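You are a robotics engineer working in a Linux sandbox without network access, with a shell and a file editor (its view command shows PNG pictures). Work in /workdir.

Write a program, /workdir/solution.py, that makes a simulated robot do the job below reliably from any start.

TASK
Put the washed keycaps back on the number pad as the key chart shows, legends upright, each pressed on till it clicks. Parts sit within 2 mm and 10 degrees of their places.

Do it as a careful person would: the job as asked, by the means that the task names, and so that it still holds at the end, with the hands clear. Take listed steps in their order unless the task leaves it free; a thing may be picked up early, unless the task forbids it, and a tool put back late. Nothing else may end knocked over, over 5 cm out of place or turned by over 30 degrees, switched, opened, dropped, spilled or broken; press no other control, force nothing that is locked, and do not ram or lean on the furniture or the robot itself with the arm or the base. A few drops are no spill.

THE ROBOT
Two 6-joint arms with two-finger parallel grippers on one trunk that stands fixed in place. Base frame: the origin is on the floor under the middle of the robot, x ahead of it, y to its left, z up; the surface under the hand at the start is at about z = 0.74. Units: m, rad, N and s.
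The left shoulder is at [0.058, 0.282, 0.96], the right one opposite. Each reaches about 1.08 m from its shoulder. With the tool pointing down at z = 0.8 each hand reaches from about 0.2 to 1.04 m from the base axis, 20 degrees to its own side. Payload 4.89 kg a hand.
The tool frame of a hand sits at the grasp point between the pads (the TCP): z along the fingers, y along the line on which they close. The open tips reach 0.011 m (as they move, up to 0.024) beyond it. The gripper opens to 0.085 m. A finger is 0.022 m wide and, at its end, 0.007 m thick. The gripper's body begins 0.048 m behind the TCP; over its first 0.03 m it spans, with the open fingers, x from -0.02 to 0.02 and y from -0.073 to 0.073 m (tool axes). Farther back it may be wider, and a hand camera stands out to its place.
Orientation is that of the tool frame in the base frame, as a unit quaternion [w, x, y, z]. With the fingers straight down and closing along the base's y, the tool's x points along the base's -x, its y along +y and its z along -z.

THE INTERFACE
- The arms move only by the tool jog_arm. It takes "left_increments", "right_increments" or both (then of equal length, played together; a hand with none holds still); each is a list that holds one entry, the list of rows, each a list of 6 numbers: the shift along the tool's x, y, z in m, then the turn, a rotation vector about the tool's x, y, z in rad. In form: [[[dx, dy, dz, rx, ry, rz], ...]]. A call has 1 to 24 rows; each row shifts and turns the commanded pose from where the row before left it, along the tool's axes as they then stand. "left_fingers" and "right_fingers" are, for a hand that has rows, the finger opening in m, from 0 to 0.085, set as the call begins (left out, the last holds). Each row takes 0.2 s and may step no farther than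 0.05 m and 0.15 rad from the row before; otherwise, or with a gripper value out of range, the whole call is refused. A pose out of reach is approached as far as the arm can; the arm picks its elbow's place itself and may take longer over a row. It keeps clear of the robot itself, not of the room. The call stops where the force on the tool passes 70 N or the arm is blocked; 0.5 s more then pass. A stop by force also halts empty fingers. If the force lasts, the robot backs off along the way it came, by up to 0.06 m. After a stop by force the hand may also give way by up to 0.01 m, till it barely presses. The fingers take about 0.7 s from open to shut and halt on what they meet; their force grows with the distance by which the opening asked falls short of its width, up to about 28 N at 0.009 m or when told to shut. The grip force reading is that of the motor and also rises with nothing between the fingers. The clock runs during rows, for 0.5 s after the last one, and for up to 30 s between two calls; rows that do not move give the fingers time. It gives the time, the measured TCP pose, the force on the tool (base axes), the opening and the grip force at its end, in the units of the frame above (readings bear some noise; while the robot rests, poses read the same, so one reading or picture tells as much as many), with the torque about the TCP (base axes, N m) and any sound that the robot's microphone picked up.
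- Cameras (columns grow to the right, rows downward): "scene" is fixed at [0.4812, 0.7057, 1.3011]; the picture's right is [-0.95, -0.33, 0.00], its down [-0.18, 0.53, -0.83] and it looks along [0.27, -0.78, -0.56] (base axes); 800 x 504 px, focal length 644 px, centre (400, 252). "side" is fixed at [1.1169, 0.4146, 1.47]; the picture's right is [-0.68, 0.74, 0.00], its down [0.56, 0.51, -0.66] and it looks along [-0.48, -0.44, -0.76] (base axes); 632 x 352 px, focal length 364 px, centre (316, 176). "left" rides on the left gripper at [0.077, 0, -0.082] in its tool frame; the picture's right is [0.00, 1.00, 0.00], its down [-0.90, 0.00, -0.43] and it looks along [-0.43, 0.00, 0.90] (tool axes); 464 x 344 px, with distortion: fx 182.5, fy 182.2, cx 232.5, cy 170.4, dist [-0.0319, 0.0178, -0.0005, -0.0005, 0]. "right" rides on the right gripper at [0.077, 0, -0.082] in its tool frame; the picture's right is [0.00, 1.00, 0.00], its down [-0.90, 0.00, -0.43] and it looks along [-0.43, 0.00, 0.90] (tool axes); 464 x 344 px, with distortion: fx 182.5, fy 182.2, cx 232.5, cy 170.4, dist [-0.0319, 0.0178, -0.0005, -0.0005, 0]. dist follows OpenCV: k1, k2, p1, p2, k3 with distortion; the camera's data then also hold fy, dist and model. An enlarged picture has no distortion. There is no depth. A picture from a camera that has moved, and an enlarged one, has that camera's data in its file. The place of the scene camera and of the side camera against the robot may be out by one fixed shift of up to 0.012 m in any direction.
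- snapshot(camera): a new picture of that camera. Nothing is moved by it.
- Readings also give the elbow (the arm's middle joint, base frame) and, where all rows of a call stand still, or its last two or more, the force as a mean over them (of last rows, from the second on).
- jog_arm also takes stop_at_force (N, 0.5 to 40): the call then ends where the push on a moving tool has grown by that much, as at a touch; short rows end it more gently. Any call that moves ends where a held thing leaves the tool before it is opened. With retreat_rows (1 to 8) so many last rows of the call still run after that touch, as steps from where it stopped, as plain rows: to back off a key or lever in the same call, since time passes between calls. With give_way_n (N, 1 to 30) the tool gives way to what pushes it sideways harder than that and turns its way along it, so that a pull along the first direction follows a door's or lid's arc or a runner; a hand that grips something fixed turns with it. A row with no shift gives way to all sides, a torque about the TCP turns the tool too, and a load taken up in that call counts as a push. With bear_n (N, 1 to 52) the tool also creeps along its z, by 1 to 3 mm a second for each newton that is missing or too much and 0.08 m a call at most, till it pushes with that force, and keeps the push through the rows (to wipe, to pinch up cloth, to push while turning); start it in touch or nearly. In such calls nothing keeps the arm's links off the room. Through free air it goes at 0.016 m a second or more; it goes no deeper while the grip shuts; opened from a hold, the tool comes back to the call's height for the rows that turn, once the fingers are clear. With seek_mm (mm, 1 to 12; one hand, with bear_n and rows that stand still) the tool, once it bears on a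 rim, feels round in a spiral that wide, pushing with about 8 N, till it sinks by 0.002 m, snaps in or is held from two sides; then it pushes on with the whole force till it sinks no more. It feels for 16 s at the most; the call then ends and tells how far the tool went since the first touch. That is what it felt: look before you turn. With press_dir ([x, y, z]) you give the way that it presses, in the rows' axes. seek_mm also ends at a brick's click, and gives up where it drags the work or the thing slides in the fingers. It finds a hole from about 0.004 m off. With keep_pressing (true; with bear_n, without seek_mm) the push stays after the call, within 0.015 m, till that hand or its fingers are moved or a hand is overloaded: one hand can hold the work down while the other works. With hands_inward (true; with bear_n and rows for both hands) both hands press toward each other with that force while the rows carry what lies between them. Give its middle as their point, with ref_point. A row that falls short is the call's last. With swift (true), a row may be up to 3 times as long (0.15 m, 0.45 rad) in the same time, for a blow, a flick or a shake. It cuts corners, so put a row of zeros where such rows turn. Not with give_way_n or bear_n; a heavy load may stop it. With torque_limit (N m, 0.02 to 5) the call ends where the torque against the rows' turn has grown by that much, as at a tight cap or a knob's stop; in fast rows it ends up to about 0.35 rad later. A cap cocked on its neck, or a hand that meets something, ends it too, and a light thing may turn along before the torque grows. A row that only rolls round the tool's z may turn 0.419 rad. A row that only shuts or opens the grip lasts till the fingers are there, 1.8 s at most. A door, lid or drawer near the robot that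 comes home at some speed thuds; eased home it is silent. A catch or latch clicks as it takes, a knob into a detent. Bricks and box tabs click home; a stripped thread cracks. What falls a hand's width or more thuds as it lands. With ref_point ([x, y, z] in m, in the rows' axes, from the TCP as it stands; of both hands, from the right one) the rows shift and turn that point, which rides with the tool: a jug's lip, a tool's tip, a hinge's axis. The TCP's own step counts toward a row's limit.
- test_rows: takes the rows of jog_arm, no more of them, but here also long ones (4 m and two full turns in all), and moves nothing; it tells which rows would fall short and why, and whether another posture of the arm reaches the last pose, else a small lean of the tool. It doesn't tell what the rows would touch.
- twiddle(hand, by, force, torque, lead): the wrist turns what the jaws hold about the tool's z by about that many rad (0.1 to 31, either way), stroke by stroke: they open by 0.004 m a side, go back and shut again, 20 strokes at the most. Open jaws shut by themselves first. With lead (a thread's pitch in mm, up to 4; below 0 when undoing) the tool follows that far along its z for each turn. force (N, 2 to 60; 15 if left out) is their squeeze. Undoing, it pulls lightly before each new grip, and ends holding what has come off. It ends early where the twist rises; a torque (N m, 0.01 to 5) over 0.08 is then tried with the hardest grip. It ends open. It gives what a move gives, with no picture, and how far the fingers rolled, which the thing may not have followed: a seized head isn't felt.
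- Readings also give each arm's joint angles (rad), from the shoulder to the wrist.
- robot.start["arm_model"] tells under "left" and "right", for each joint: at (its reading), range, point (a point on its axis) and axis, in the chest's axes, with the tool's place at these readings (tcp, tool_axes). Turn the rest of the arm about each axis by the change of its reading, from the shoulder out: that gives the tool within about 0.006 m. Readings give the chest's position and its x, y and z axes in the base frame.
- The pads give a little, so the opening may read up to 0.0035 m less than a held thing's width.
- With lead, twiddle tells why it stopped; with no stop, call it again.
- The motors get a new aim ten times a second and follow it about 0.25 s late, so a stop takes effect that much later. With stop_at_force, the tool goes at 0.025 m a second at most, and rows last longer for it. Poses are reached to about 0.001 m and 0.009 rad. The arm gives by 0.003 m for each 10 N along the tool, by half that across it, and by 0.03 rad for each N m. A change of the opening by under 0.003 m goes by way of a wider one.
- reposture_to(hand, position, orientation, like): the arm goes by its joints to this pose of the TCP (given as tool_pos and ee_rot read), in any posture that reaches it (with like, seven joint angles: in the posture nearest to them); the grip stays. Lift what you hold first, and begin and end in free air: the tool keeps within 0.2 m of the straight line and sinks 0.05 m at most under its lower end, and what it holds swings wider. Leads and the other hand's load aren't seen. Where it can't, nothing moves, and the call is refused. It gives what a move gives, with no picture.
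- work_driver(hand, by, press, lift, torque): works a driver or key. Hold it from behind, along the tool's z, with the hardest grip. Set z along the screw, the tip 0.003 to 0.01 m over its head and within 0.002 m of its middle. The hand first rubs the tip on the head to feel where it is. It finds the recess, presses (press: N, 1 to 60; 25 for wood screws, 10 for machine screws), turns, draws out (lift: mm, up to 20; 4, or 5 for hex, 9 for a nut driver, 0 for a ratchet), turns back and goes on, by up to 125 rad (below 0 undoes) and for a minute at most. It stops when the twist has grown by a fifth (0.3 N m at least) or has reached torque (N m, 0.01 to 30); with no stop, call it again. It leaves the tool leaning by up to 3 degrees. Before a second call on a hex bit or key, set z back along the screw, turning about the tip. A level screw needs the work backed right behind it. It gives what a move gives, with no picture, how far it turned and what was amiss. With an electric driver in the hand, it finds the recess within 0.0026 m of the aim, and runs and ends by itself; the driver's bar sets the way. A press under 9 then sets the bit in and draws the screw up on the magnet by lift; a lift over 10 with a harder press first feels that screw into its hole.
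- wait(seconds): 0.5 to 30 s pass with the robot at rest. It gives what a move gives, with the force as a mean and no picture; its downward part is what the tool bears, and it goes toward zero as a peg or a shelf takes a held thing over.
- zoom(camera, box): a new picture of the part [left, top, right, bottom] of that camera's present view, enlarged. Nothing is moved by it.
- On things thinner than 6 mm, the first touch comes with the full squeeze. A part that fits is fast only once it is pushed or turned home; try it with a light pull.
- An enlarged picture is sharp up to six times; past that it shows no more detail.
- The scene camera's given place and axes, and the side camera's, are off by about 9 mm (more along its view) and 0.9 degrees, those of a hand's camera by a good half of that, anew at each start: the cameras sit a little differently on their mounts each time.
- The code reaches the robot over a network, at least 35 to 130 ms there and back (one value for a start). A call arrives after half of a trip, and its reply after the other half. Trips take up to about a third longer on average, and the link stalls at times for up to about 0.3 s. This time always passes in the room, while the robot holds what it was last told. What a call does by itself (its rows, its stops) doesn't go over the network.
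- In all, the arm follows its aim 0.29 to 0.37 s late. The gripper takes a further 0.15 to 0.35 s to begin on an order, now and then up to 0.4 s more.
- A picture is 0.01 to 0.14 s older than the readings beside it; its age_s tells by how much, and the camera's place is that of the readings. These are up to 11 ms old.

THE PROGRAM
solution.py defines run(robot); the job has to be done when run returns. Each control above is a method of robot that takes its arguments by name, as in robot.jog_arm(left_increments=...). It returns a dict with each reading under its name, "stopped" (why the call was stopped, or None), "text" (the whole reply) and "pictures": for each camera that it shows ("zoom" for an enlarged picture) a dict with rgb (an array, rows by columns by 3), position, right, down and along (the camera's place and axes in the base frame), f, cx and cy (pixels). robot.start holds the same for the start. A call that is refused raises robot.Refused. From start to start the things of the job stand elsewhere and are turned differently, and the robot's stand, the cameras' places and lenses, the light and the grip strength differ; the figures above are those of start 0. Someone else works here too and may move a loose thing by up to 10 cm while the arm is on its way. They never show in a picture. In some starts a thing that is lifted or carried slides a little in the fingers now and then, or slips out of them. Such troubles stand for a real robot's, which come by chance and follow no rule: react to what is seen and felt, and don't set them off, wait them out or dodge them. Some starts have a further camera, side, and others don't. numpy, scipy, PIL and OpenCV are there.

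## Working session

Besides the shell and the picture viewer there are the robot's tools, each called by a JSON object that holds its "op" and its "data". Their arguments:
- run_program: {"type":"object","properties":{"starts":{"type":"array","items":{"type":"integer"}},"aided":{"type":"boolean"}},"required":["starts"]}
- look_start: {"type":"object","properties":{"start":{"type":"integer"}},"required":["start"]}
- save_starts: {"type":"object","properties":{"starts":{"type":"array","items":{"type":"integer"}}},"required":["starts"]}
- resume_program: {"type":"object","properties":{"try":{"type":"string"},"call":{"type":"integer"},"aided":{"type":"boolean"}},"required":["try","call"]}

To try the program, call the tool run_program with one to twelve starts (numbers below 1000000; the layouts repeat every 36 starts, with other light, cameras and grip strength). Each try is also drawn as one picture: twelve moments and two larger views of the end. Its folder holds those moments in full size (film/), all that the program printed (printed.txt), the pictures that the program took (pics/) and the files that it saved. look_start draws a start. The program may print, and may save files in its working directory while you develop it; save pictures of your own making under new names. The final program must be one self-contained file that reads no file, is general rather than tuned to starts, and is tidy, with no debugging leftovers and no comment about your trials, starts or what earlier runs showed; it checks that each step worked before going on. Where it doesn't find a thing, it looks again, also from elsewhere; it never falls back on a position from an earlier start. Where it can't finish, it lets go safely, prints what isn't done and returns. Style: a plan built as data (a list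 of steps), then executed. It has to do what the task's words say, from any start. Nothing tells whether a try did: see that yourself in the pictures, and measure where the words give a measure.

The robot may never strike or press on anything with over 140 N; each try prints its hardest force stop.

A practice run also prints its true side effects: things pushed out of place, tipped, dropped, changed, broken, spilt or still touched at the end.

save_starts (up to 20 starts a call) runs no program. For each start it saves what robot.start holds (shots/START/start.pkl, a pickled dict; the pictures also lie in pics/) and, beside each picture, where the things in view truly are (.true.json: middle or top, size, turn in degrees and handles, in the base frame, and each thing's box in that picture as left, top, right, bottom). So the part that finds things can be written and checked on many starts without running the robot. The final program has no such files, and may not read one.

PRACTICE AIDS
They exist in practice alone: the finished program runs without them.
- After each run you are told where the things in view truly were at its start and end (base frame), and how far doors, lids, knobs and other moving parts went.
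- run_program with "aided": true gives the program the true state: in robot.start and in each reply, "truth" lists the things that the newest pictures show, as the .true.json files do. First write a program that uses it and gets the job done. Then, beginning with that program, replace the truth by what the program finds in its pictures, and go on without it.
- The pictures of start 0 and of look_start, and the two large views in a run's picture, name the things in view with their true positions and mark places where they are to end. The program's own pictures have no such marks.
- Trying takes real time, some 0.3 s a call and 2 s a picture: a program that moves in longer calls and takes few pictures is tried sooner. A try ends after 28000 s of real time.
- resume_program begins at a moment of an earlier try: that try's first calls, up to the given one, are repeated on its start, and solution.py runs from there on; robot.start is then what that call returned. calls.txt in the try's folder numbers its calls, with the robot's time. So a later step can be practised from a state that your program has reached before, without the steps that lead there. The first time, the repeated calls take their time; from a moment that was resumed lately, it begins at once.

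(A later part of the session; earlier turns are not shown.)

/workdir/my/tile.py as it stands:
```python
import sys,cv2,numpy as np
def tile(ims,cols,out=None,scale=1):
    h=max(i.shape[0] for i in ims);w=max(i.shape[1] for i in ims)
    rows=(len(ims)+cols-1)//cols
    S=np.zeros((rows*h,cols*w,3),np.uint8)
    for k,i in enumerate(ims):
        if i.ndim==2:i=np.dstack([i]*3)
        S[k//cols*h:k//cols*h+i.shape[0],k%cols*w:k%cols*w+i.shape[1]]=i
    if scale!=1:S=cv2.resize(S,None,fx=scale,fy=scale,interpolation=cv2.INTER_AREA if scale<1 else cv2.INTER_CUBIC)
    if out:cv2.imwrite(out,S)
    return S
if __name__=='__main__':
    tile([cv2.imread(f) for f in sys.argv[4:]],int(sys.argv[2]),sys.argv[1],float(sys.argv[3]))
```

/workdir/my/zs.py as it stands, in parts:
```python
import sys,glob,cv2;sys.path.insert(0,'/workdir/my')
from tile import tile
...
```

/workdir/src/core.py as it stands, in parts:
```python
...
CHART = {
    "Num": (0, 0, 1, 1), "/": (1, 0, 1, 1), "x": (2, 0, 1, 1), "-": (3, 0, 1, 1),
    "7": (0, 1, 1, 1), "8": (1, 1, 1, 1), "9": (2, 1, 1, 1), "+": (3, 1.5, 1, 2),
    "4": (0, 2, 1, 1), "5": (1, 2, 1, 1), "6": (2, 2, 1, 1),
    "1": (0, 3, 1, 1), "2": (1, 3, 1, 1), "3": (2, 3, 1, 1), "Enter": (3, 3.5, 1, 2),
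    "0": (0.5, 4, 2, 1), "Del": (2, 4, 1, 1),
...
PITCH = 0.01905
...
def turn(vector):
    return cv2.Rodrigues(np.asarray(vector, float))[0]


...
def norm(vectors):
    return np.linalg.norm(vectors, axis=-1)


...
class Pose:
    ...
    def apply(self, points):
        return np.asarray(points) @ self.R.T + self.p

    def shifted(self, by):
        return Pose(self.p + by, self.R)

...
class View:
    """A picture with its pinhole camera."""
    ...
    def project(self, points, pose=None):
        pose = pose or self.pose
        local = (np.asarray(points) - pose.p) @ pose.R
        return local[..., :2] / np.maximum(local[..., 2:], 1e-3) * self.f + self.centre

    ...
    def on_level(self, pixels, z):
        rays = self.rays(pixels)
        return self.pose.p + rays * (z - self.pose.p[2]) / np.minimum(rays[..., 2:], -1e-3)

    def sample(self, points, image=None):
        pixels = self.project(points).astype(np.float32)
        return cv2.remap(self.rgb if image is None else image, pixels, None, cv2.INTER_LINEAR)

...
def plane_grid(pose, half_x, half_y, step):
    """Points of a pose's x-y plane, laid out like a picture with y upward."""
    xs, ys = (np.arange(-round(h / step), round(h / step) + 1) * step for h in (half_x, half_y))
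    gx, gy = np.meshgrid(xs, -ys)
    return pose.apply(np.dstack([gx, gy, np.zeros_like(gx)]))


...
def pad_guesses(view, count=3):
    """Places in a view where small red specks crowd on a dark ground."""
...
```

{"op": "run_program", "data": {"starts": [0,13,11], "aided": true}}

```text
start 0: the program ran to its end; ended at 115 s after 82 calls; force stops 0; side effects: none; picture: runs/007_start0/film.png
truly, at the start (base frame, m): num lock keycap middle [0.717, -0.088, 0.746], turned 136.0 degrees; divide keycap middle [0.686, 0.257, 0.746], turned -179.0 degrees; times keycap middle [0.869, -0.073, 0.746], turned -175.0 degrees; minus keycap middle [0.767, 0.261, 0.746], turned -158.0 degrees; one keycap middle [0.729, 0.314, 0.746], turned 148.0 degrees; two keycap middle [0.769, 0.313, 0.746], turned -112.0 degrees; three keycap middle [0.799, -0.022, 0.746], turned 136.0 degrees; four keycap middle [0.683, -0.015, 0.746], turned 127.0 degrees; five keycap middle [0.879, -0.172, 0.746], turned 39.0 degrees; six keycap middle [0.687, 0.044, 0.746], turned 92.0 degrees; seven keycap middle [0.94, 0.039, 0.746], turned 52.0 degrees; eight keycap middle [0.722, 0.096, 0.746], turned -39.0 degrees; nine keycap middle [0.651, -0.059, 0.746], turned -58.0 degrees; plus keycap middle [0.632, 0.289, 0.746], turned 49.0 degrees; enter keycap middle [0.708, 0.149, 0.746], turned 118.0 degrees; zero keycap middle [0.766, 0.196, 0.746], turned 56.0 degrees
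truly, at the end (base frame, m): num lock keycap middle [0.717, -0.088, 0.746], turned 136.0 degrees; divide keycap middle [0.686, 0.257, 0.746], turned -179.0 degrees; times keycap middle [0.869, -0.073, 0.746], turned -175.0 degrees; minus keycap middle [0.767, 0.261, 0.746], turned -158.0 degrees; one keycap middle [0.729, 0.314, 0.746], turned 148.0 degrees; two keycap middle [0.769, 0.313, 0.746], turned -112.0 degrees; three keycap middle [0.799, -0.022, 0.746], turned 136.0 degrees; four keycap middle [0.683, -0.015, 0.746], turned 127.0 degrees; five keycap middle [0.879, -0.172, 0.746], turned 39.0 degrees; six keycap middle [0.687, 0.044, 0.746], turned 92.0 degrees; seven keycap middle [0.94, 0.039, 0.746], turned 52.0 degrees; eight keycap middle [0.722, 0.096, 0.746], turned -39.0 degrees; nine keycap middle [0.651, -0.059, 0.746], turned -58.0 degrees; plus keycap middle [0.632, 0.289, 0.746], turned 49.0 degrees; enter keycap middle [0.708, 0.149, 0.746], turned 118.0 degrees; zero keycap middle [0.766, 0.196, 0.746], turned 56.0 degrees
7014611409497), np.float64(-0.32596652053756037), np.float64(1.480875947414583)) [0.318, 0.96, 0.0, 0.846, 1.785, 1.871, 1.464] [-7.9153  9.9755 -0.5871] 17
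left [0.8427 0.1437 0.829 ] (np.float64(0.08914981852804915), np.float64(-0.11290380467736849), np.float64(1.2665703839670366)) [0.129, 0.937, 0.0, 0.946, 1.864, 1.377, 1.288] [ -2.91   -11.5225  -0.7348] 17
left [0.8255 0.0767 0.8566] (np.float64(0.083108461381875), np.float64(-0.16574020101628786), np.float64(-1.482142152652055)) [0.169, 0.927, 0.0, 0.904, 1.806, 1.272, -1.48] [-0.1807 -2.2632  1.1052] 17
left [0.8116 0.0322 0.829 ] (np.float64(0.05684978614359992), np.float64(-0.3796707015781666), np.float64(-1.26904217536558)) [0.368, 1.026, 0.0, 0.77, 1.775, 1.77, -1.278] [2.6107 8.5788 0.7884] 17
free [-0.0009 -0.0011 -0.0053  0.0026  0.0144 -0.0055] [0.8199 0.0901 0.7398] 0.0041285322494061015 0.2267888112298735
CAL left [-0.0009 -0.0011 -0.0053  0.0026  0.0144 -0.0055] [0.8199 0.0901 0.7398] 0.0041285322494061015 0.2267888112298735
right [0.8362 0.0974 0.8822] (np.float64(0.01431096390836728), np.float64(0.443911648806955), np.float64(0.0004576239781817108)) [0.443, 1.213, 0.0, 0.302, 1.663, 1.569, 0.0] [ 4.1301  1.9546 -0.4092] 17
right [0.8252 0.0922 0.8581] (np.float64(0.09414017030596822), np.float64(0.44386964235479065), np.float64(0.00046497684212042453)) [0.443, 0.972, 0.0, 0.944, 2.318, 1.569, 0.0] [4.4897 1.5582 2.5638] 17
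right [0.8164 0.104  0.8572] (np.float64(0.015061445301572052), np.float64(0.3720628396155651), np.float64(1.4756699088756062)) [0.38, 1.155, 0.0, 0.476, 1.667, 1.274, -1.464] [-10.0953   3.2883  -0.6105] 17
right [0.7948 0.139  0.8297] (np.float64(0.020057176171151103), np.float64(0.5672330063831049), np.float64(1.2756008206629488)) [0.552, 1.208, 0.0, 0.457, 1.789, 1.78, -1.295] [  6.7231 -10.3893  -0.9245] 17
right [0.8238 0.0762 0.8572] (np.float64(0.014380211550654276), np.float64(0.5172075158111564), np.float64(-1.4760165047975728)) [0.517, 1.208, 0.0, 0.38, 1.663, 1.881, 1.482] [-0.5032 -1.9986  1.0482] 17
right [0.847  0.042  0.8295] (np.float64(0.02038876873607831), np.float64(0.323414886313736), np.float64(-1.2766071234228171)) [0.335, 1.182, 0.0, 0.475, 1.684, 1.372, 1.293] [-7.1292  7.5176  0.5673] 17
free [-0.0009  0.0037  0.007  -0.0048  0.0056  0.0009] [0.8195 0.0907 0.7391] 0.004390694014533281 0.12415848620446468
CAL right [ 0.0007  0.0042  0.0064 -0.0054 -0.0044 -0.0021] [0.8199 0.0901 0.7398] 0.0041285322494061015 0.8104439532799574
real 149 cpu 2

start 13: the program ran to its end; ended at 102 s after 74 calls; force stops 0; side effects: none; picture: runs/007_start13/film.png
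truly, at the start (base frame, m): num lock keycap middle [0.874, -0.139, 0.746], turned -6.0 degrees; divide keycap middle [0.917, -0.078, 0.746], turned -69.0 degrees; times keycap middle [1.044, -0.135, 0.746], turned -5.0 degrees; minus keycap middle [0.969, -0.048, 0.746], turned -2.0 degrees; one keycap middle [0.741, -0.057, 0.746], turned -48.0 degrees; two keycap middle [0.691, 0.199, 0.746], turned -37.0 degrees; three keycap middle [0.802, 0.175, 0.746], turned 179.0 degrees; four keycap middle [0.763, 0.302, 0.746], turned 172.0 degrees; five keycap middle [0.76, 0.228, 0.746], turned -171.0 degrees; six keycap middle [0.953, 0.17, 0.746], turned 97.0 degrees; seven keycap middle [0.708, -0.125, 0.746], turned 57.0 degrees; eight keycap middle [0.873, 0.172, 0.746], turned -118.0 degrees; nine keycap middle [0.83, -0.094, 0.746], turned -12.0 degrees; plus keycap middle [1.004, 0.079, 0.746], turned -59.0 degrees; enter keycap middle [0.823, -0.027, 0.746], turned 169.0 degrees; zero keycap middle [0.715, 0.238, 0.746], turned 10.0 degrees
truly, at the end (base frame, m): num lock keycap middle [0.874, -0.139, 0.746], turned -6.0 degrees; divide keycap middle [0.917, -0.078, 0.746], turned -69.0 degrees; times keycap middle [1.044, -0.135, 0.746], turned -5.0 degrees; minus keycap middle [0.969, -0.048, 0.746], turned -2.0 degrees; one keycap middle [0.741, -0.057, 0.746], turned -48.0 degrees; two keycap middle [0.691, 0.199, 0.746], turned -37.0 degrees; three keycap middle [0.802, 0.175, 0.746], turned 179.0 degrees; four keycap middle [0.763, 0.302, 0.746], turned 172.0 degrees; five keycap middle [0.76, 0.228, 0.746], turned -171.0 degrees; six keycap middle [0.953, 0.17, 0.746], turned 97.0 degrees; seven keycap middle [0.708, -0.125, 0.746], turned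 57.0 degrees; eight keycap middle [0.873, 0.172, 0.746], turned -118.0 degrees; nine keycap middle [0.83, -0.094, 0.746], turned -12.0 degrees; plus keycap middle [1.004, 0.079, 0.746], turned -59.0 degrees; enter keycap middle [0.823, -0.027, 0.746], turned 169.0 degrees; zero keycap middle [0.715, 0.238, 0.746], turned 10.0 degrees
loat64(-0.2975953609039864), np.float64(1.4773128224194965)) [0.293, 1.105, 0.0, 0.569, 1.66, 1.876, 1.468] [-7.4666  8.4311 -1.5549] 16
left [0.8824 0.144  0.8289] (np.float64(0.051927192733096206), np.float64(-0.10734960556901291), np.float64(1.2724991997630786)) [0.119, 1.052, 0.0, 0.723, 1.754, 1.372, 1.29] [ -3.1886 -10.3715  -0.3644] 17
left [0.8656 0.0793 0.8565] (np.float64(0.04744322242564425), np.float64(-0.15502005766185395), np.float64(-1.4786836678735027)) [0.159, 1.044, 0.0, 0.682, 1.702, 1.271, -1.473] [-1.3507 -2.9328  0.6572] 17
left [0.8703 0.036  0.8292] (np.float64(0.020307060217954365), np.float64(-0.35347027324125824), np.float64(-1.2747203836868901)) [0.34, 1.187, 0.0, 0.473, 1.684, 1.773, -1.288] [ 3.1122 11.1271 -2.0912] 17
free [-0.008  -0.0017  0.013   0.0086 -0.0008  0.0019] [0.8699 0.0905 0.74  ] 0.0012234633650433807 0.20300662510123857
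CAL left [-0.008  -0.0017  0.013   0.0086 -0.0008  0.0019] [0.8699 0.0905 0.74  ] 0.0012234633650433807 0.20300662510123857
right [0.8757 0.0931 0.8834] (np.float64(0.010389380644579171), np.float64(0.42200198625296004), np.float64(9.355491455550643e-07)) [0.422, 1.297, 0.0, 0.169, 1.716, 1.573, -0.002] [ 7.0545  2.3674 -0.7877] 17
right [0.8752 0.0929 0.8582] (np.float64(0.05211031976626923), np.float64(0.42203417256296766), np.float64(-2.8756209269011588e-05)) [0.422, 1.096, 0.0, 0.696, 2.194, 1.569, 0.0] [2.5498 1.3208 3.5683] 17
right [0.8581 0.1008 0.8571] (np.float64(0.008839376925780185), np.float64(0.35039795813602825), np.float64(1.4743476081243378)) [0.358, 1.223, 0.0, 0.375, 1.73, 1.26, -1.464] [-8.9911  4.8189 -1.3169] 17
right [0.8398 0.1374 0.8292] (np.float64(0.010491380819991125), np.float64(0.5437616315114554), np.float64(1.2788775217091053)) [0.531, 1.292, 0.0, 0.323, 1.836, 1.801, -1.286] [  6.4201 -10.6488   0.4372] 17
right [0.8617 0.0712 0.856 ] (np.float64(0.02368230339711963), np.float64(0.49557681284712096), np.float64(-1.4750372437137418)) [0.492, 1.187, 0.0, 0.485, 1.899, 1.885, 1.468] [ 0.8261 -2.2145 -0.0074] 17
right [0.8906 0.0394 0.8297] (np.float64(0.010831968419882432), np.float64(0.3023506789816214), np.float64(-1.2788583637795972)) [0.314, 1.251, 0.0, 0.372, 1.756, 1.36, 1.29] [-6.0367  7.3165 -0.9536] 17
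free [-0.0032  0.0025 -0.0013  0.006   0.0007  0.0004] [0.8693 0.0901 0.7397] 0.005147935280240432 0.17516256135293418
CAL right [-0.0033  0.0006 -0.0017 -0.005   0.0004  0.0044] [0.8699 0.0905 0.74  ] 0.0012234633650433807 0.6353825766508194
real 135 cpu 2

start 11: the program ran to its end; ended at 100 s after 74 calls; force stops 0; side effects: none; picture: runs/007_start11/film.png
truly, at the start (base frame, m): num lock keycap middle [0.902, -0.113, 0.746], turned 169.0 degrees; divide keycap middle [0.818, 0.22, 0.746], turned -178.0 degrees; times keycap middle [0.845, 0.111, 0.746], turned 11.0 degrees; minus keycap middle [0.694, 0.074, 0.746], turned -147.0 degrees; one keycap middle [0.912, 0.132, 0.746], turned 24.0 degrees; two keycap middle [0.747, -0.06, 0.746], turned 70.0 degrees; three keycap middle [0.862, 0.155, 0.746], turned -30.0 degrees; four keycap middle [0.99, -0.01, 0.746], turned -100.0 degrees; five keycap middle [0.739, 0.056, 0.746], turned 82.0 degrees; six keycap middle [0.801, -0.052, 0.746], turned -20.0 degrees; seven keycap middle [0.844, -0.128, 0.746], turned -154.0 degrees; eight keycap middle [0.789, -0.188, 0.746], turned 106.0 degrees; nine keycap middle [0.922, -0.253, 0.746], turned 163.0 degrees; plus keycap middle [0.979, 0.079, 0.746], turned 81.0 degrees; enter keycap middle [0.746, 0.153, 0.746], turned 144.0 degrees; zero keycap middle [0.684, 0.148, 0.746], turned 150.0 degrees
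truly, at the end (base frame, m): num lock keycap middle [0.902, -0.113, 0.746], turned 169.0 degrees; divide keycap middle [0.818, 0.22, 0.746], turned -178.0 degrees; times keycap middle [0.845, 0.111, 0.746], turned 11.0 degrees; minus keycap middle [0.694, 0.074, 0.746], turned -147.0 degrees; one keycap middle [0.912, 0.132, 0.746], turned 24.0 degrees; two keycap middle [0.747, -0.06, 0.746], turned 70.0 degrees; three keycap middle [0.862, 0.155, 0.746], turned -30.0 degrees; four keycap middle [0.99, -0.01, 0.746], turned -100.0 degrees; five keycap middle [0.739, 0.056, 0.746], turned 82.0 degrees; six keycap middle [0.801, -0.052, 0.746], turned -20.0 degrees; seven keycap middle [0.844, -0.128, 0.746], turned -154.0 degrees; eight keycap middle [0.789, -0.188, 0.746], turned 106.0 degrees; nine keycap middle [0.922, -0.253, 0.746], turned 163.0 degrees; plus keycap middle [0.979, 0.079, 0.746], turned 81.0 degrees; enter keycap middle [0.746, 0.153, 0.746], turned 144.0 degrees; zero keycap middle [0.684, 0.148, 0.746], turned 150.0 degrees
6), np.float64(-0.3886440957153196), np.float64(1.4760203955694802)) [0.38, 1.164, 0.0, 0.476, 1.719, 1.876, 1.47] [-4.2571 10.0175 -1.1476] 17
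left [0.8949 0.0831 0.8289] (np.float64(0.018931730646179812), np.float64(-0.1746437326844016), np.float64(1.276867377683922)) [0.188, 1.187, 0.0, 0.456, 1.623, 1.374, 1.295] [ -5.4941 -10.8825  -0.7701] 17
left [0.8755 0.017  0.8566] (np.float64(0.012358731088471742), np.float64(-0.22308008757383574), np.float64(-1.475496469799908)) [0.223, 1.211, 0.0, 0.351, 1.541, 1.265, -1.48] [-1.0154 -1.8308  0.5253] 17
left [ 0.8539 -0.0082  0.8293] (np.float64(0.015053148915202708), np.float64(-0.40576566247032764), np.float64(-1.2753861079791038)) [0.393, 1.206, 0.0, 0.426, 1.667, 1.77, -1.292] [ 3.8638 10.1581  0.3144] 17
free [ 0.0055  0.0049  0.0044  0.0041  0.0005 -0.0011] [0.8698 0.0395 0.7409] 0.010485870516407588 0.18829090099481505
CAL left [ 0.0055  0.0049  0.0044  0.0041  0.0005 -0.0011] [0.8698 0.0395 0.7409] 0.010485870516407588 0.18829090099481505
right [0.8804 0.0434 0.8838] (np.float64(0.018072778412054236), np.float64(0.37168458989984793), np.float64(0.0002761496531714864)) [0.37, 1.19, 0.0, 0.361, 1.752, 1.574, 0.003] [4.9774 0.2523 0.2537] 17
right [0.8746 0.0411 0.8589] (np.float64(0.07885603134066344), np.float64(0.3716564286271839), np.float64(0.0002854621238711177)) [0.37, 1.019, 0.0, 0.848, 2.265, 1.566, -0.002] [4.694  2.5723 1.3392] 17
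right [0.8632 0.0513 0.858 ] (np.float64(0.017118652639862786), np.float64(0.2987329844737546), np.float64(1.4764351434246372)) [0.307, 1.155, 0.0, 0.489, 1.728, 1.265, -1.47] [-9.7294  4.9895 -0.7644] 17
right [0.8454 0.0883 0.8307] (np.float64(0.02055125735169605), np.float64(0.4941188417942236), np.float64(1.277246658979246)) [0.478, 1.211, 0.0, 0.463, 1.85, 1.785, -1.292] [  5.3054 -10.1933  -0.3118] 17
right [0.8683 0.0245 0.8578] (np.float64(0.015677856676651447), np.float64(0.44574432800442126), np.float64(-1.4766109169376476)) [0.443, 1.206, 0.0, 0.401, 1.735, 1.881, 1.48] [ 0.5602 -2.8868  1.356 ] 17
right [ 0.8902 -0.0109  0.8308] (np.float64(0.02088830085076121), np.float64(0.251790910580298), np.float64(-1.277715016096936)) [0.264, 1.196, 0.0, 0.464, 1.738, 1.363, 1.288] [-5.0931  9.4338 -1.3578] 17
free [-0.0004  0.0055 -0.0065  0.0044 -0.0071  0.002 ] [0.8705 0.0402 0.7393] -0.00014477635783187432 0.23068361104347446
CAL right [-0.0008  0.0067 -0.0074  0.0087 -0.0035 -0.0086] [0.8698 0.0395 0.7409] 0.010485870516407588 0.8809791662328479
real 133 cpu 2
```

```bash
cd /workdir; cat > my/ld.py <<'E'
import sys,pickle,glob,os;sys.path.insert(0,'/workdir/src');sys.path.insert(0,'/workdir/my')
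if os.path.exists('/workdir/src/main.py'): from main import *
else: from core import *
from tile import tile
np.set_printoptions(suppress=True, linewidth=200, precision=4)
def load(run):
    d=pickle.load(open(glob.glob(f'/workdir/runs/{run}/log.pkl')[0],'rb'))
    for l in d['log']:
        l['pic']['rgb']=cv2.imdecode(l['pic']['rgb'],1)
        l['view']=View(l['pic'],d['extra'].get(l['cam'],np.zeros(6)))
    return d['log'],d['extra']
def bgr(i): return np.ascontiguousarray(i[...,::-1])
def label(i,t,s=.6):
    i=np.ascontiguousarray(i).copy();cv2.putText(i,str(t),(3,int(26*s)),0,s,(0,255,255),1 if s<.7 else 2);return i
E
python3 - <<'E'
import sys;sys.path.insert(0,'my')
from ld import *
L,X_=load('007_start13')
A=tile([bgr(l['view'].rgb) for l in L if l['tag']=='survey'],4)
B=tile([bgr(l['view'].rgb[:,58:406]) for l in L if l['tag'].startswith('cap')],8,scale=2/3)
cv2.imwrite('my/v1.png',np.vstack([A,B]))
E
```

```text
(no output)
```

View /workdir/my/v1.png

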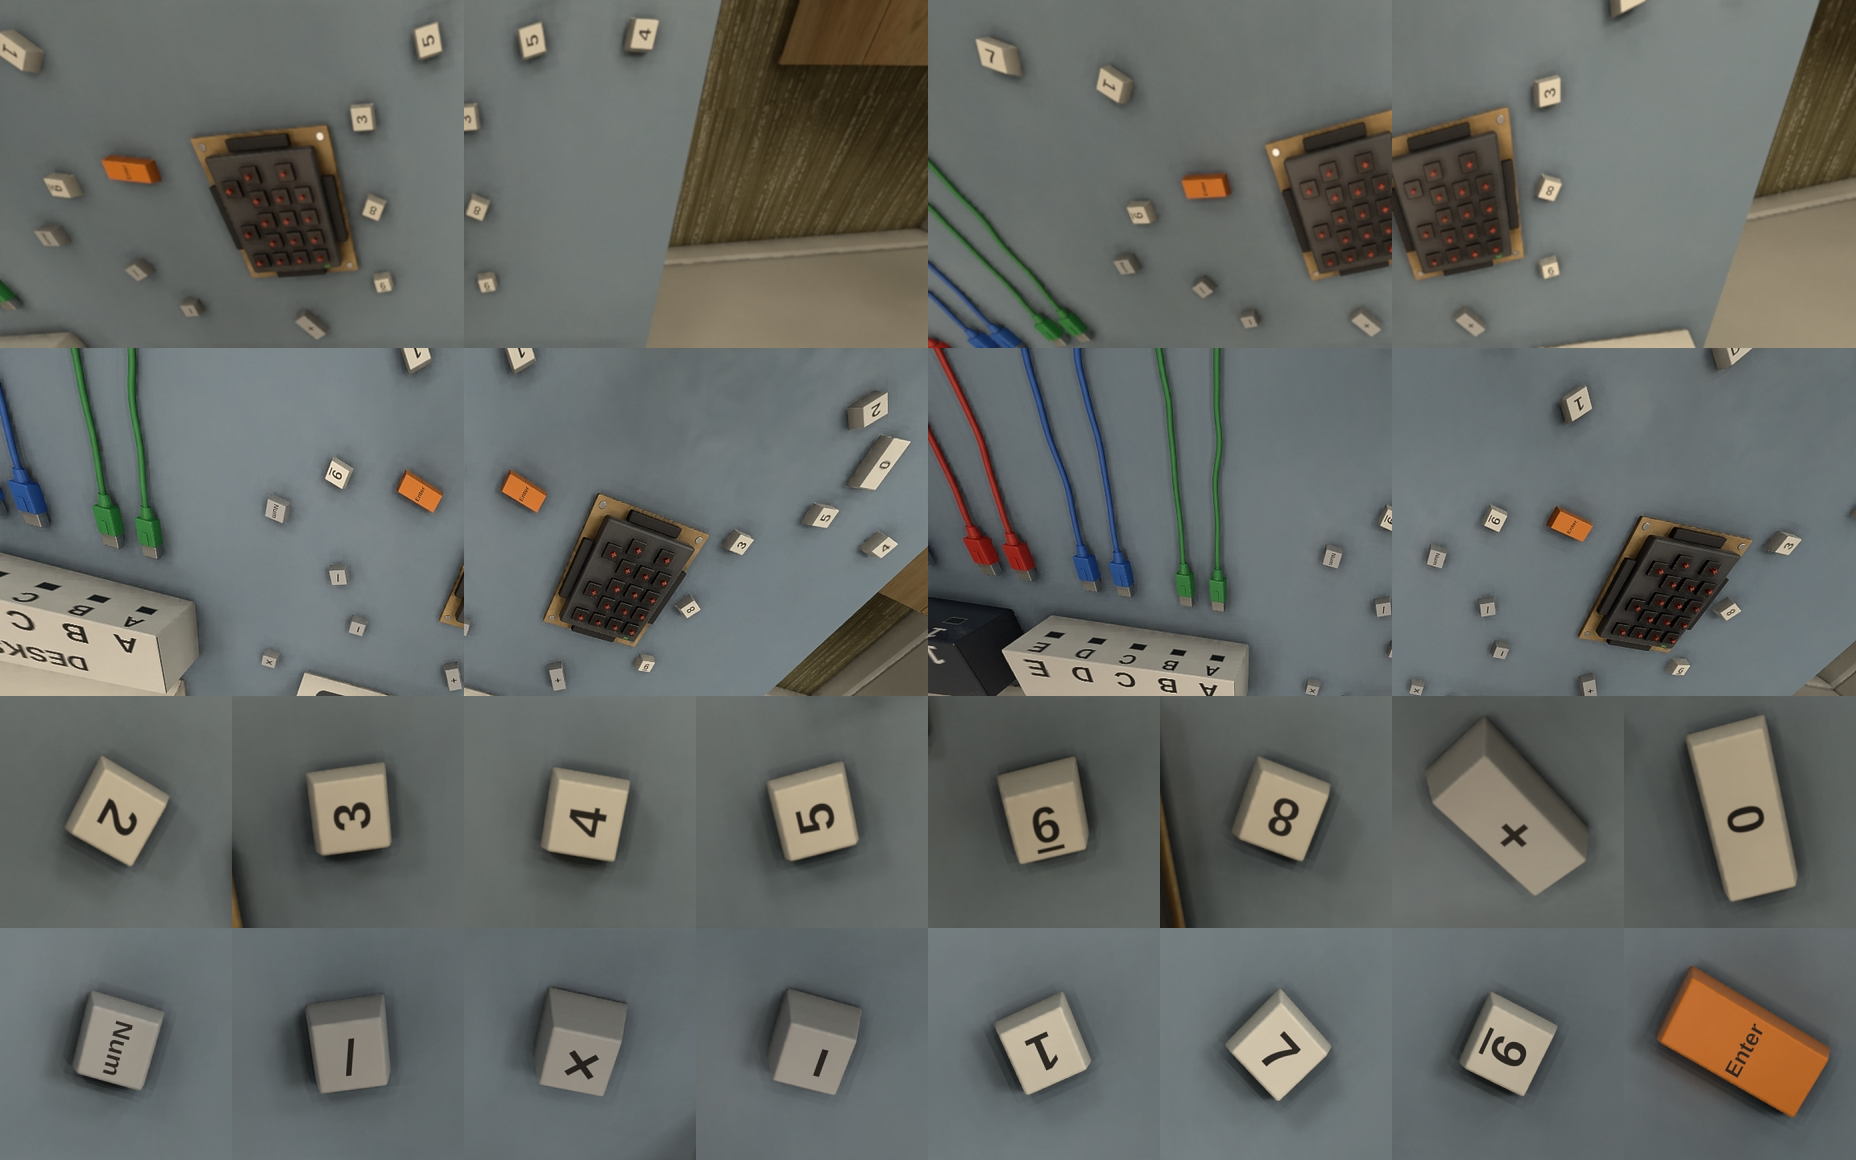

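```bash
cd /workdir; cat > my/map.py <<'E'
import sys;sys.path.insert(0,'my')
from ld import *
import json
L,X_=load('007_start0')
pad=Pose(*X_['pad'])
grid=plane_grid(pad,.45,.35,.001)
acc=[];
for l in L:
    if l['tag']=='survey':
        v=l['view'];im=v.sample(grid).astype('f4');im[im.sum(2)==0]=np.nan;acc.append(im)
M=np.nan_to_num(np.nanmedian(acc,0)).astype('u1')
d=pickle.load(open(f'shots/0/start.pkl','rb'))
e=View(d['pictures']['right'],X_['right']);p=d['pictures']['right']
e.rgb=cv2.undistort(e.rgb,np.array([[p['f'],0,p['cx']],[0,p['fy'],p['cy']],[0,0,1]]),p['dist'])
im=e.sample(grid);M[M.sum(2)==0]=im[M.sum(2)==0]
M=bgr(M);out={}
for s in range(36):
    d=pickle.load(open(f'shots/{s}/start.pkl','rb'))
    g=np.array([g[:2] for c,p in d['pictures'].items() for g in pad_guesses(View(p),1)]);g=np.median(g,0)
    pp=np.round((g-[.82,.09])/.05)*.05+[.82,.09]
    T={}
    for f in glob.glob(f'shots/{s}/pics/*.true.json'):
        for t in json.load(open(f))['things']: T[t['name']]=t
    if s==3: continue
    out[s]=(pp,T)
    for t in T.values():
        q=np.array(t['centre'][:2])-pp;cv2.circle(M,(int(450-q[1]*1e3),int(350-q[0]*1e3)),2,(0,0,255),-1)
print({s:v[0].round(2).tolist() for s,v in out.items()});pickle.dump(out,open('my/layouts.pkl','wb'))
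cv2.imwrite('my/v1.png',M)
E
python3 my/map.py 2>/dev/null
```

```text
{0: [0.82, 0.09], 1: [0.82, 0.09], 2: [0.82, 0.04], 4: [0.87, 0.09], 5: [0.77, 0.04], 6: [0.82, 0.04], 7: [0.87, 0.04], 8: [0.82, 0.09], 9: [0.82, 0.04], 10: [0.82, 0.14], 11: [0.87, 0.04], 12: [0.82, 0.04], 13: [0.87, 0.09], 14: [0.82, 0.04], 15: [0.82, 0.09], 16: [0.82, 0.09], 17: [0.82, 0.04], 18: [0.82, 0.04], 19: [0.82, 0.04], 20: [0.82, 0.04], 21: [0.82, 0.04], 22: [0.82, 0.04], 23: [0.82, 0.04], 24: [0.82, 0.04], 25: [0.82, 0.09], 26: [0.82, 0.09], 27: [0.82, 0.04], 28: [0.87, 0.09], 29: [0.87, 0.09], 30: [0.82, 0.04], 31: [0.82, 0.04], 32: [0.87, 0.09], 33: [0.82, 0.04], 34: [0.82, 0.04], 35: [0.82, 0.04]}
```

View /workdir/my/v1.png

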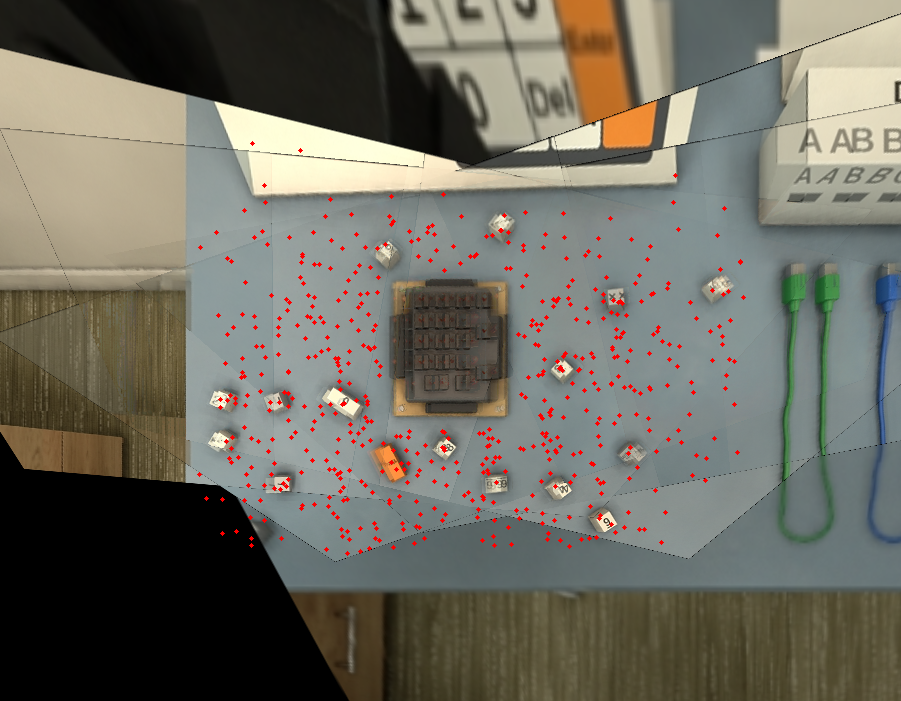

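```bash
cd /workdir; python3 - <<'E'
import sys;sys.path.insert(0,'my')
from ld import *
ims=[]
for r in ('13','11','0'):
  L,X_=load('007_start'+r)
  for l in L:
    if l['tag'] in('cap +','cap x','cap -','cap /','cap Num','cap 6'):
        f=cv2.GaussianBlur(l['view'].rgb.astype('f4'),(0,0),1.2)+8
        w=np.log(f[...,0]/f[...,2]);b=np.median(w);w-=b
        print(r,l['tag'],l['cam'],round(b,2),np.median(f,(0,1))-8,np.percentile(w,[1,80,93,97]).round(2))
        ims.append(cv2.applyColorMap(np.clip((w+.1)*500,0,255).astype('u1'),cv2.COLORMAP_TURBO)[:,58:406])
tile(ims,6,'my/v1.png',.6)
E
```

```text
13 cap 6 left 0.0 [85.4857 89.2197 84.5024] [-0.03  0.02  0.28  0.3 ]
13 cap + left -0.0 [95.468  99.3481 95.554 ] [-0.02  0.14  0.2   0.21]
13 cap Num right -0.09 [107.0931 115.7734 118.1946] [-0.02  0.01  0.14  0.2 ]
13 cap / right -0.09 [ 97.4158 105.5767 107.4247] [-0.02  0.01  0.15  0.21]
13 cap x right -0.1 [ 98.7481 106.5256 108.9499] [-0.02  0.01  0.17  0.21]
13 cap - right -0.09 [ 99.9702 107.2466 109.2077] [-0.02  0.02  0.14  0.21]
11 cap / left -0.03 [ 99.2673 104.6753 101.7226] [-0.02  0.01  0.19  0.21]
11 cap x left -0.02 [87.4148 90.0426 83.6047] [-0.04  0.25  0.76  0.84]
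11 cap - left -0.03 [94.2377 99.8575 97.2436] [-0.02  0.01  0.18  0.21]
11 cap + left -0.01 [81.7482 86.1388 82.4965] [-0.02  0.09  0.2   0.2 ]
11 cap Num right 0.04 [102.5191 102.0632  97.6144] [-0.02  0.01  0.13  0.2 ]
11 cap 6 right 0.04 [108.2577 107.6277 103.1352] [-0.02  0.01  0.26  0.3 ]
0 cap / left -0.05 [143.4866 152.9718 151.546 ] [-0.02  0.01  0.14  0.2 ]
0 cap - left -0.05 [145.2139 154.6879 152.9202] [-0.01  0.01  0.13  0.21]
0 cap 6 left -0.04 [127.4979 135.5946 133.4507] [-0.02  0.01  0.22  0.29]
0 cap + left -0.06 [126.9185 136.1535 134.8011] [-0.02  0.01  0.21  0.22]
0 cap Num right -0.11 [115.6435 129.354  130.172 ] [-0.01  0.01  0.17  0.2 ]
0 cap x right -0.1 [111.0084 123.7576 123.9582] [-0.02  0.01  0.17  0.2 ]
```

View /workdir/my/v1.png

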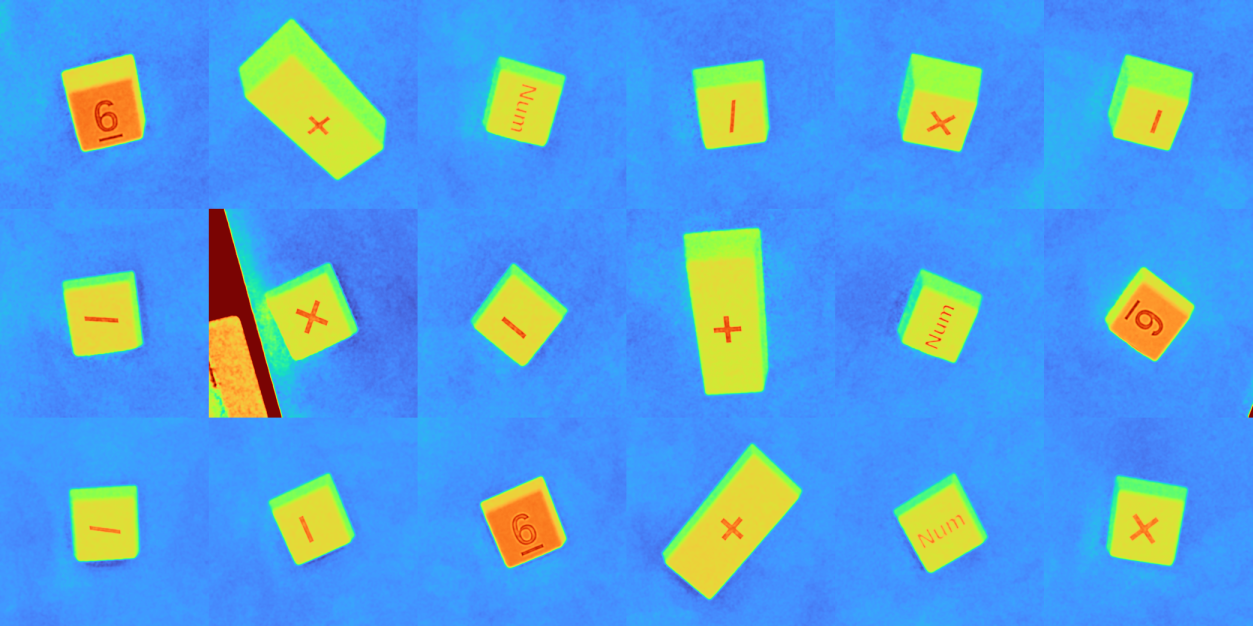

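```bash
cd /workdir; cat > my/tmpl.py <<'E'
import sys;sys.path.insert(0,'my')
from ld import *
A=np.arange(48)*np.pi/24;DIRS=np.c_[np.cos(A),np.sin(A)]
def outline(v):
    f=cv2.GaussianBlur(v.rgb.astype('f4'),(0,0),1.2)+8
    w=np.log(f[...,0]/f[...,2]);w-=np.median(w)
    m=cv2.morphologyEx((w>.08).astype('u1'),cv2.MORPH_OPEN,np.ones((3,3)))
    cs=[c for c in cv2.findContours(m,cv2.RETR_EXTERNAL,cv2.CHAIN_APPROX_SIMPLE)[0] if cv2.contourArea(c)>3000]
    return min(cs,key=lambda c:norm(c[:,0].mean(0)-[232,174]))[:,0] if cs else None
def corners(n,top=.014,h=.012,foot=.018):
    e=(np.array(CHART[n][2:])-1)*PITCH
    return np.array([[*(np.array([a,b])*(e+s)/2),z] for a in(-1,1) for b in(-1,1) for s,z in((top,h),(foot,0))])
D=[]
for r in ('13','11','0'):
  L,X_=load('007_start'+r)
  for l in L:
    if l['tag'].startswith('cap'):
        n=l['tag'][4:];v=l['view'];o=outline(v)
        if o is None: continue
        S=(o@DIRS.T).max(0);c=v.on_level(o.mean(0),.746)
        y0=np.radians(l['truth'][n]['yaw'] if n!='Del' else -120)
        def res(x): return (v.project(Pose(np.array([x[0],x[1],.74]),turn(Z*x[2])).apply(corners(n,x[4],.012)))@DIRS.T).max(0)+x[3]-S
        f=least_squares(res,[c[0],c[1],y0,0,.014],x_scale=[1e-3,1e-3,.1,1,1e-3]);x=f.x
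        if f.fun.std()>1.5: continue
        if r=='13' or n=='Del':print(r,n,f.fun.std().round(2),(x[:2]-l['truth'].get(n,{'centre':[0,0]})['centre'][:2])*1e3,np.degrees(x[2]-y0).round(1),x[3:])
        g=plane_grid(Pose(np.array([x[0],x[1],.752]),turn(Z*x[2])),.008,.008,.00005)
        im=cv2.remap(v.rgb,v.project(g).astype('f4'),None,cv2.INTER_CUBIC)
        D.append((n,im))
pickle.dump(D,open('my/tops.pkl','wb'))
tile([bgr(np.mean([im for m,im in D if m==n],0).astype('u1')) for n in CHART],6,'my/v1.png',.6)
E
python3 my/tmpl.py
```

```text
13 2 1.28 [0.3627 0.2911] 0.8 [-0.8642  0.014 ]
13 3 0.94 [-0.2031  0.5721] 0.3 [-1.5651  0.0152]
13 5 0.93 [-0.009   0.4859] 0.1 [-1.4801  0.015 ]
13 6 0.86 [0.3566 0.2201] -0.8 [-0.6429  0.0144]
13 8 0.93 [-0.2928  0.6697] 0.3 [-1.8983  0.0154]
13 + 0.84 [ 0.547  -0.0833] 0.5 [-2.9789  0.0152]
13 0 0.8 [-0.2671  0.8447] -0.5 [-1.0492  0.0147]
13 Num 1.01 [-0.4271 -0.2371] 0.3 [-2.592   0.0148]
13 / 0.93 [-0.3583  0.2671] 0.0 [-2.647   0.0146]
13 x 0.82 [-0.1316 -0.251 ] -0.3 [-3.2334  0.0151]
13 - 0.83 [-0.8112 -0.127 ] -0.1 [-3.3206  0.015 ]
13 1 0.89 [ 0.2078 -0.2374] -0.6 [-1.5349  0.0146]
13 7 0.87 [-0.0272  0.3194] 0.3 [-1.7422  0.0147]
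13 9 0.91 [ 0.0965 -0.17  ] -0.1 [-1.942   0.0149]
0 Del 0.86 [912.1064 152.0803] -11.7 [-2.5952  0.0153]
0 Del 0.67 [912.1405 151.9537] -11.2 [-1.3517  0.0147]
0 Del 0.74 [912.2424 152.0849] -11.8 [-1.9744  0.015 ]
```

View /workdir/my/v1.png

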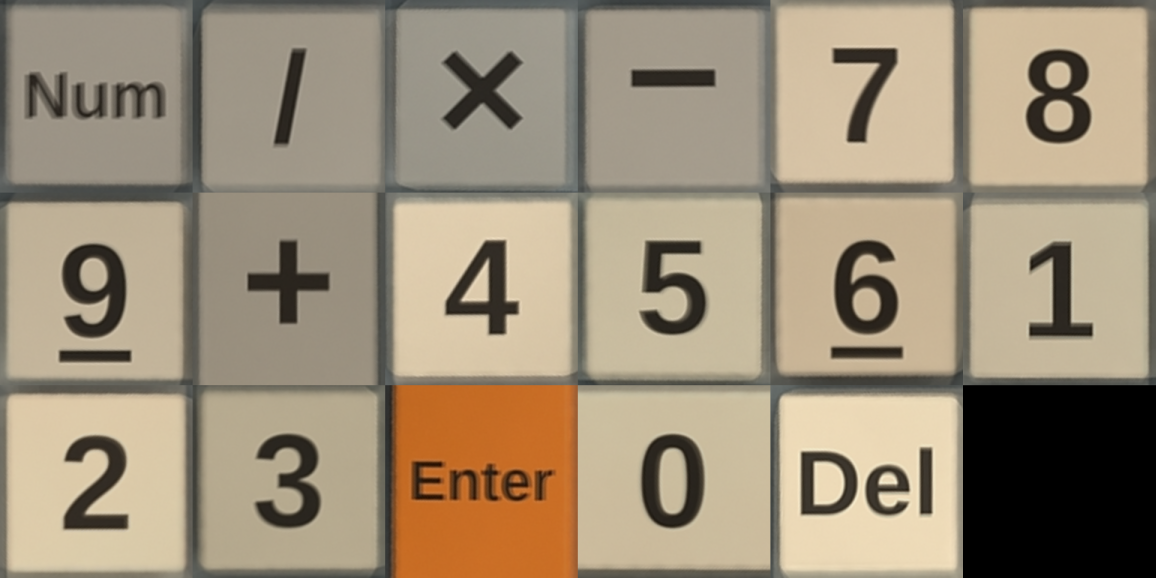

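```bash
cd /workdir; cat > my/tmpl.py <<'E'
import sys;sys.path.insert(0,'my')
from ld import *
A=np.arange(48)*np.pi/24;DIRS=np.c_[np.cos(A),np.sin(A)]
def outline(v):
    f=cv2.GaussianBlur(v.rgb.astype('f4'),(0,0),1.2)+8
    w=np.log(f[...,0]/f[...,2]);w-=np.median(w)
    m=cv2.morphologyEx((w>.08).astype('u1'),cv2.MORPH_OPEN,np.ones((3,3)))
    cs=[c for c in cv2.findContours(m,cv2.RETR_EXTERNAL,cv2.CHAIN_APPROX_SIMPLE)[0] if cv2.contourArea(c)>3000]
    return min(cs,key=lambda c:norm(c[:,0].mean(0)-[232,174]))[:,0] if cs else None
def corners(n,top=.014,h=.012,foot=.018,z0=0):
    e=(np.array(CHART[n][2:])-1)*PITCH
    return np.array([[*(np.array([a,b])*(e+s)/2),z] for a in(-1,1) for b in(-1,1) for s,z in((top,h),(foot,z0))])
def edges(v,P):
    # subpixel silhouette points: (i,j,pixels)
    U=v.project(P);H=cv2.convexHull(U.astype('f4'),returnPoints=False)[:,0];out=[]
    f=v.rgb.astype('f4')
    for i,j in zip(H,np.roll(H,-1)):
        d=U[j]-U[i];Ln=norm(d)
        if Ln<25: continue
        n=np.array([d[1],-d[0]])/Ln
        if n@(U[i]-U.mean(0))<0:n=-n
        for a,b in((.15,.5),(.5,.85)):
            t=np.linspace(a,b,12);o=np.arange(-6,6.01,.25)
            pts=U[i]+t[:,None,None]*d+o[None,:,None]*n
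            pr=cv2.remap(f,pts.astype('f4'),None,1).mean(0)
            k=pr[-6:,0].mean()/pr[-6:,2].mean();c=pr[:,0]-k*pr[:,2]
            g=c[:-6]-c[6:];m=g.argmax()
            w=np.clip(g-.5*g[m],0,None)*(abs(np.arange(len(g))-m)<8);off=(o[3:-3]*w).sum()/w.sum()
            out.append((i,j,U[i]+d*(a+b)/2+off*n))
    return out
def eres(v,P,E):
    U=v.project(P);r=[]
    for i,j,p in E:
        d=U[j]-U[i];r.append((d[0]*(p-U[i])[1]-d[1]*(p-U[i])[0])/norm(d))
    return np.array(r)
Q=[]
for r in ('13','11','0'):
  L,X_=load('007_start'+r)
  for l in L:
    if l['tag'].startswith('cap'):
        n=l['tag'][4:];v=l['view'];o=outline(v)
        if o is None: continue
        S=(o@DIRS.T).max(0);c=v.on_level(o.mean(0),.746)
        y0=np.radians(l['truth'][n]['yaw'] if n!='Del' else -131)
        def res(x): return (v.project(Pose(np.array([x[0],x[1],.74]),turn(Z*x[2])).apply(corners(n,.0148,.012)))@DIRS.T).max(0)+x[3]-S
        f=least_squares(res,[c[0],c[1],y0,0],x_scale=[1e-3,1e-3,.1,1]);x=f.x
        if f.fun.std()>1.5: continue
        Q.append([n,v,x[:3],None,r])
ps=lambda x:Pose(np.array([x[0],x[1],.74]),turn(Z*x[2]))
g=np.array([.0148,.012,.018])
for it in range(3):
    for q in Q:
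        q[3]=edges(q[1],ps(q[2]).apply(corners(q[0],*g)))
    def allres(g):
        out=[]
        for q in Q:
            f=least_squares(lambda x:eres(q[1],ps(x).apply(corners(q[0],*g)),q[3]),q[2],x_scale=[1e-3,1e-3,.1],loss='soft_l1',f_scale=.3);q[2]=f.x;out.append(f.fun)
        return np.concatenate(out)
    f=least_squares(allres,g,x_scale=1e-3,diff_step=1e-3,loss='soft_l1',f_scale=.3,max_nfev=5);g=f.x;print(g*1e3,np.median(abs(f.fun)))
allres(g)
D=[]
for n,v,x,E,r in Q:
    gr=plane_grid(ps(x).shifted(Z*.012),.007,.007,.00005)
    im=cv2.remap(v.rgb,v.project(gr).astype('f4'),None,cv2.INTER_CUBIC)
    y=im.astype('f4')@np.float32([.3,.59,.11]);hi=np.median(y);lo=np.percentile(y[10:-10,10:-10],1.5);ink=np.clip((hi-y)/(hi-lo),0,1);ink[:8]=ink[-8:]=0;ink[:,:8]=ink[:,-8:]=0
    ys,xs=np.nonzero(ink>.5);D.append((n,ink,np.array([xs.mean(),ys.mean()])))
T={}
for n in CHART:
    d=[e for e in D if e[0]==n];m=np.median([e[2] for e in d],0)
    print(n,[((e[2]-140)*[.05,-.05]).round(2).tolist() for e in d])
    T[n]=np.mean([cv2.warpAffine(e[1],np.float32([[1,0,m[0]-e[2][0]],[0,1,m[1]-e[2][1]]]),e[1].shape) for e in d],0)
pickle.dump(T,open('my/tops.pkl','wb'))
E
python3 my/tmpl.py
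```

```text
[14.9647 11.4106 17.7797] 0.22329488716286428
[14.9795 11.4071 17.7753] 0.2214241179175603
[14.9798 11.4057 17.7755] 0.22079530892133492
Num [[-0.45, -0.25], [-0.46, -0.21], [-0.26, -0.2]]
/ [[0.01, -0.1], [-0.01, 0.03], [0.0, 0.42]]
x [[-0.11, 0.42], [-0.01, 0.41]]
- [[-0.14, 1.48], [-0.09, 1.58], [-0.07, 1.57]]
7 [[-0.0, 0.93], [0.01, 1.16], [0.05, 0.95]]
8 [[-0.01, -0.04], [-0.34, -0.1], [-0.08, -0.05]]
9 [[-0.04, -0.98], [-0.02, -0.91], [-0.07, -0.93]]
+ [[-0.12, 0.5], [0.04, 0.5], [-0.06, 0.57]]
4 [[0.31, -0.1], [0.41, -0.13]]
5 [[-0.01, 0.06], [-0.02, 0.13]]
6 [[-0.19, -1.01], [-0.13, -1.08], [-0.16, -1.09]]
1 [[-0.01, -0.5], [0.02, -0.42], [-0.0, -0.39]]
2 [[0.03, -0.24], [0.15, -0.24], [0.05, -0.24]]
3 [[0.26, -0.05], [0.24, -0.03], [0.3, -0.09]]
Enter [[-0.47, -0.07], [-0.49, -0.11]]
0 [[-0.12, -0.0], [-0.17, -0.02], [-0.12, 0.04]]
Del [[-0.26, -0.23], [-0.27, -0.25], [-0.23, -0.19]]
```

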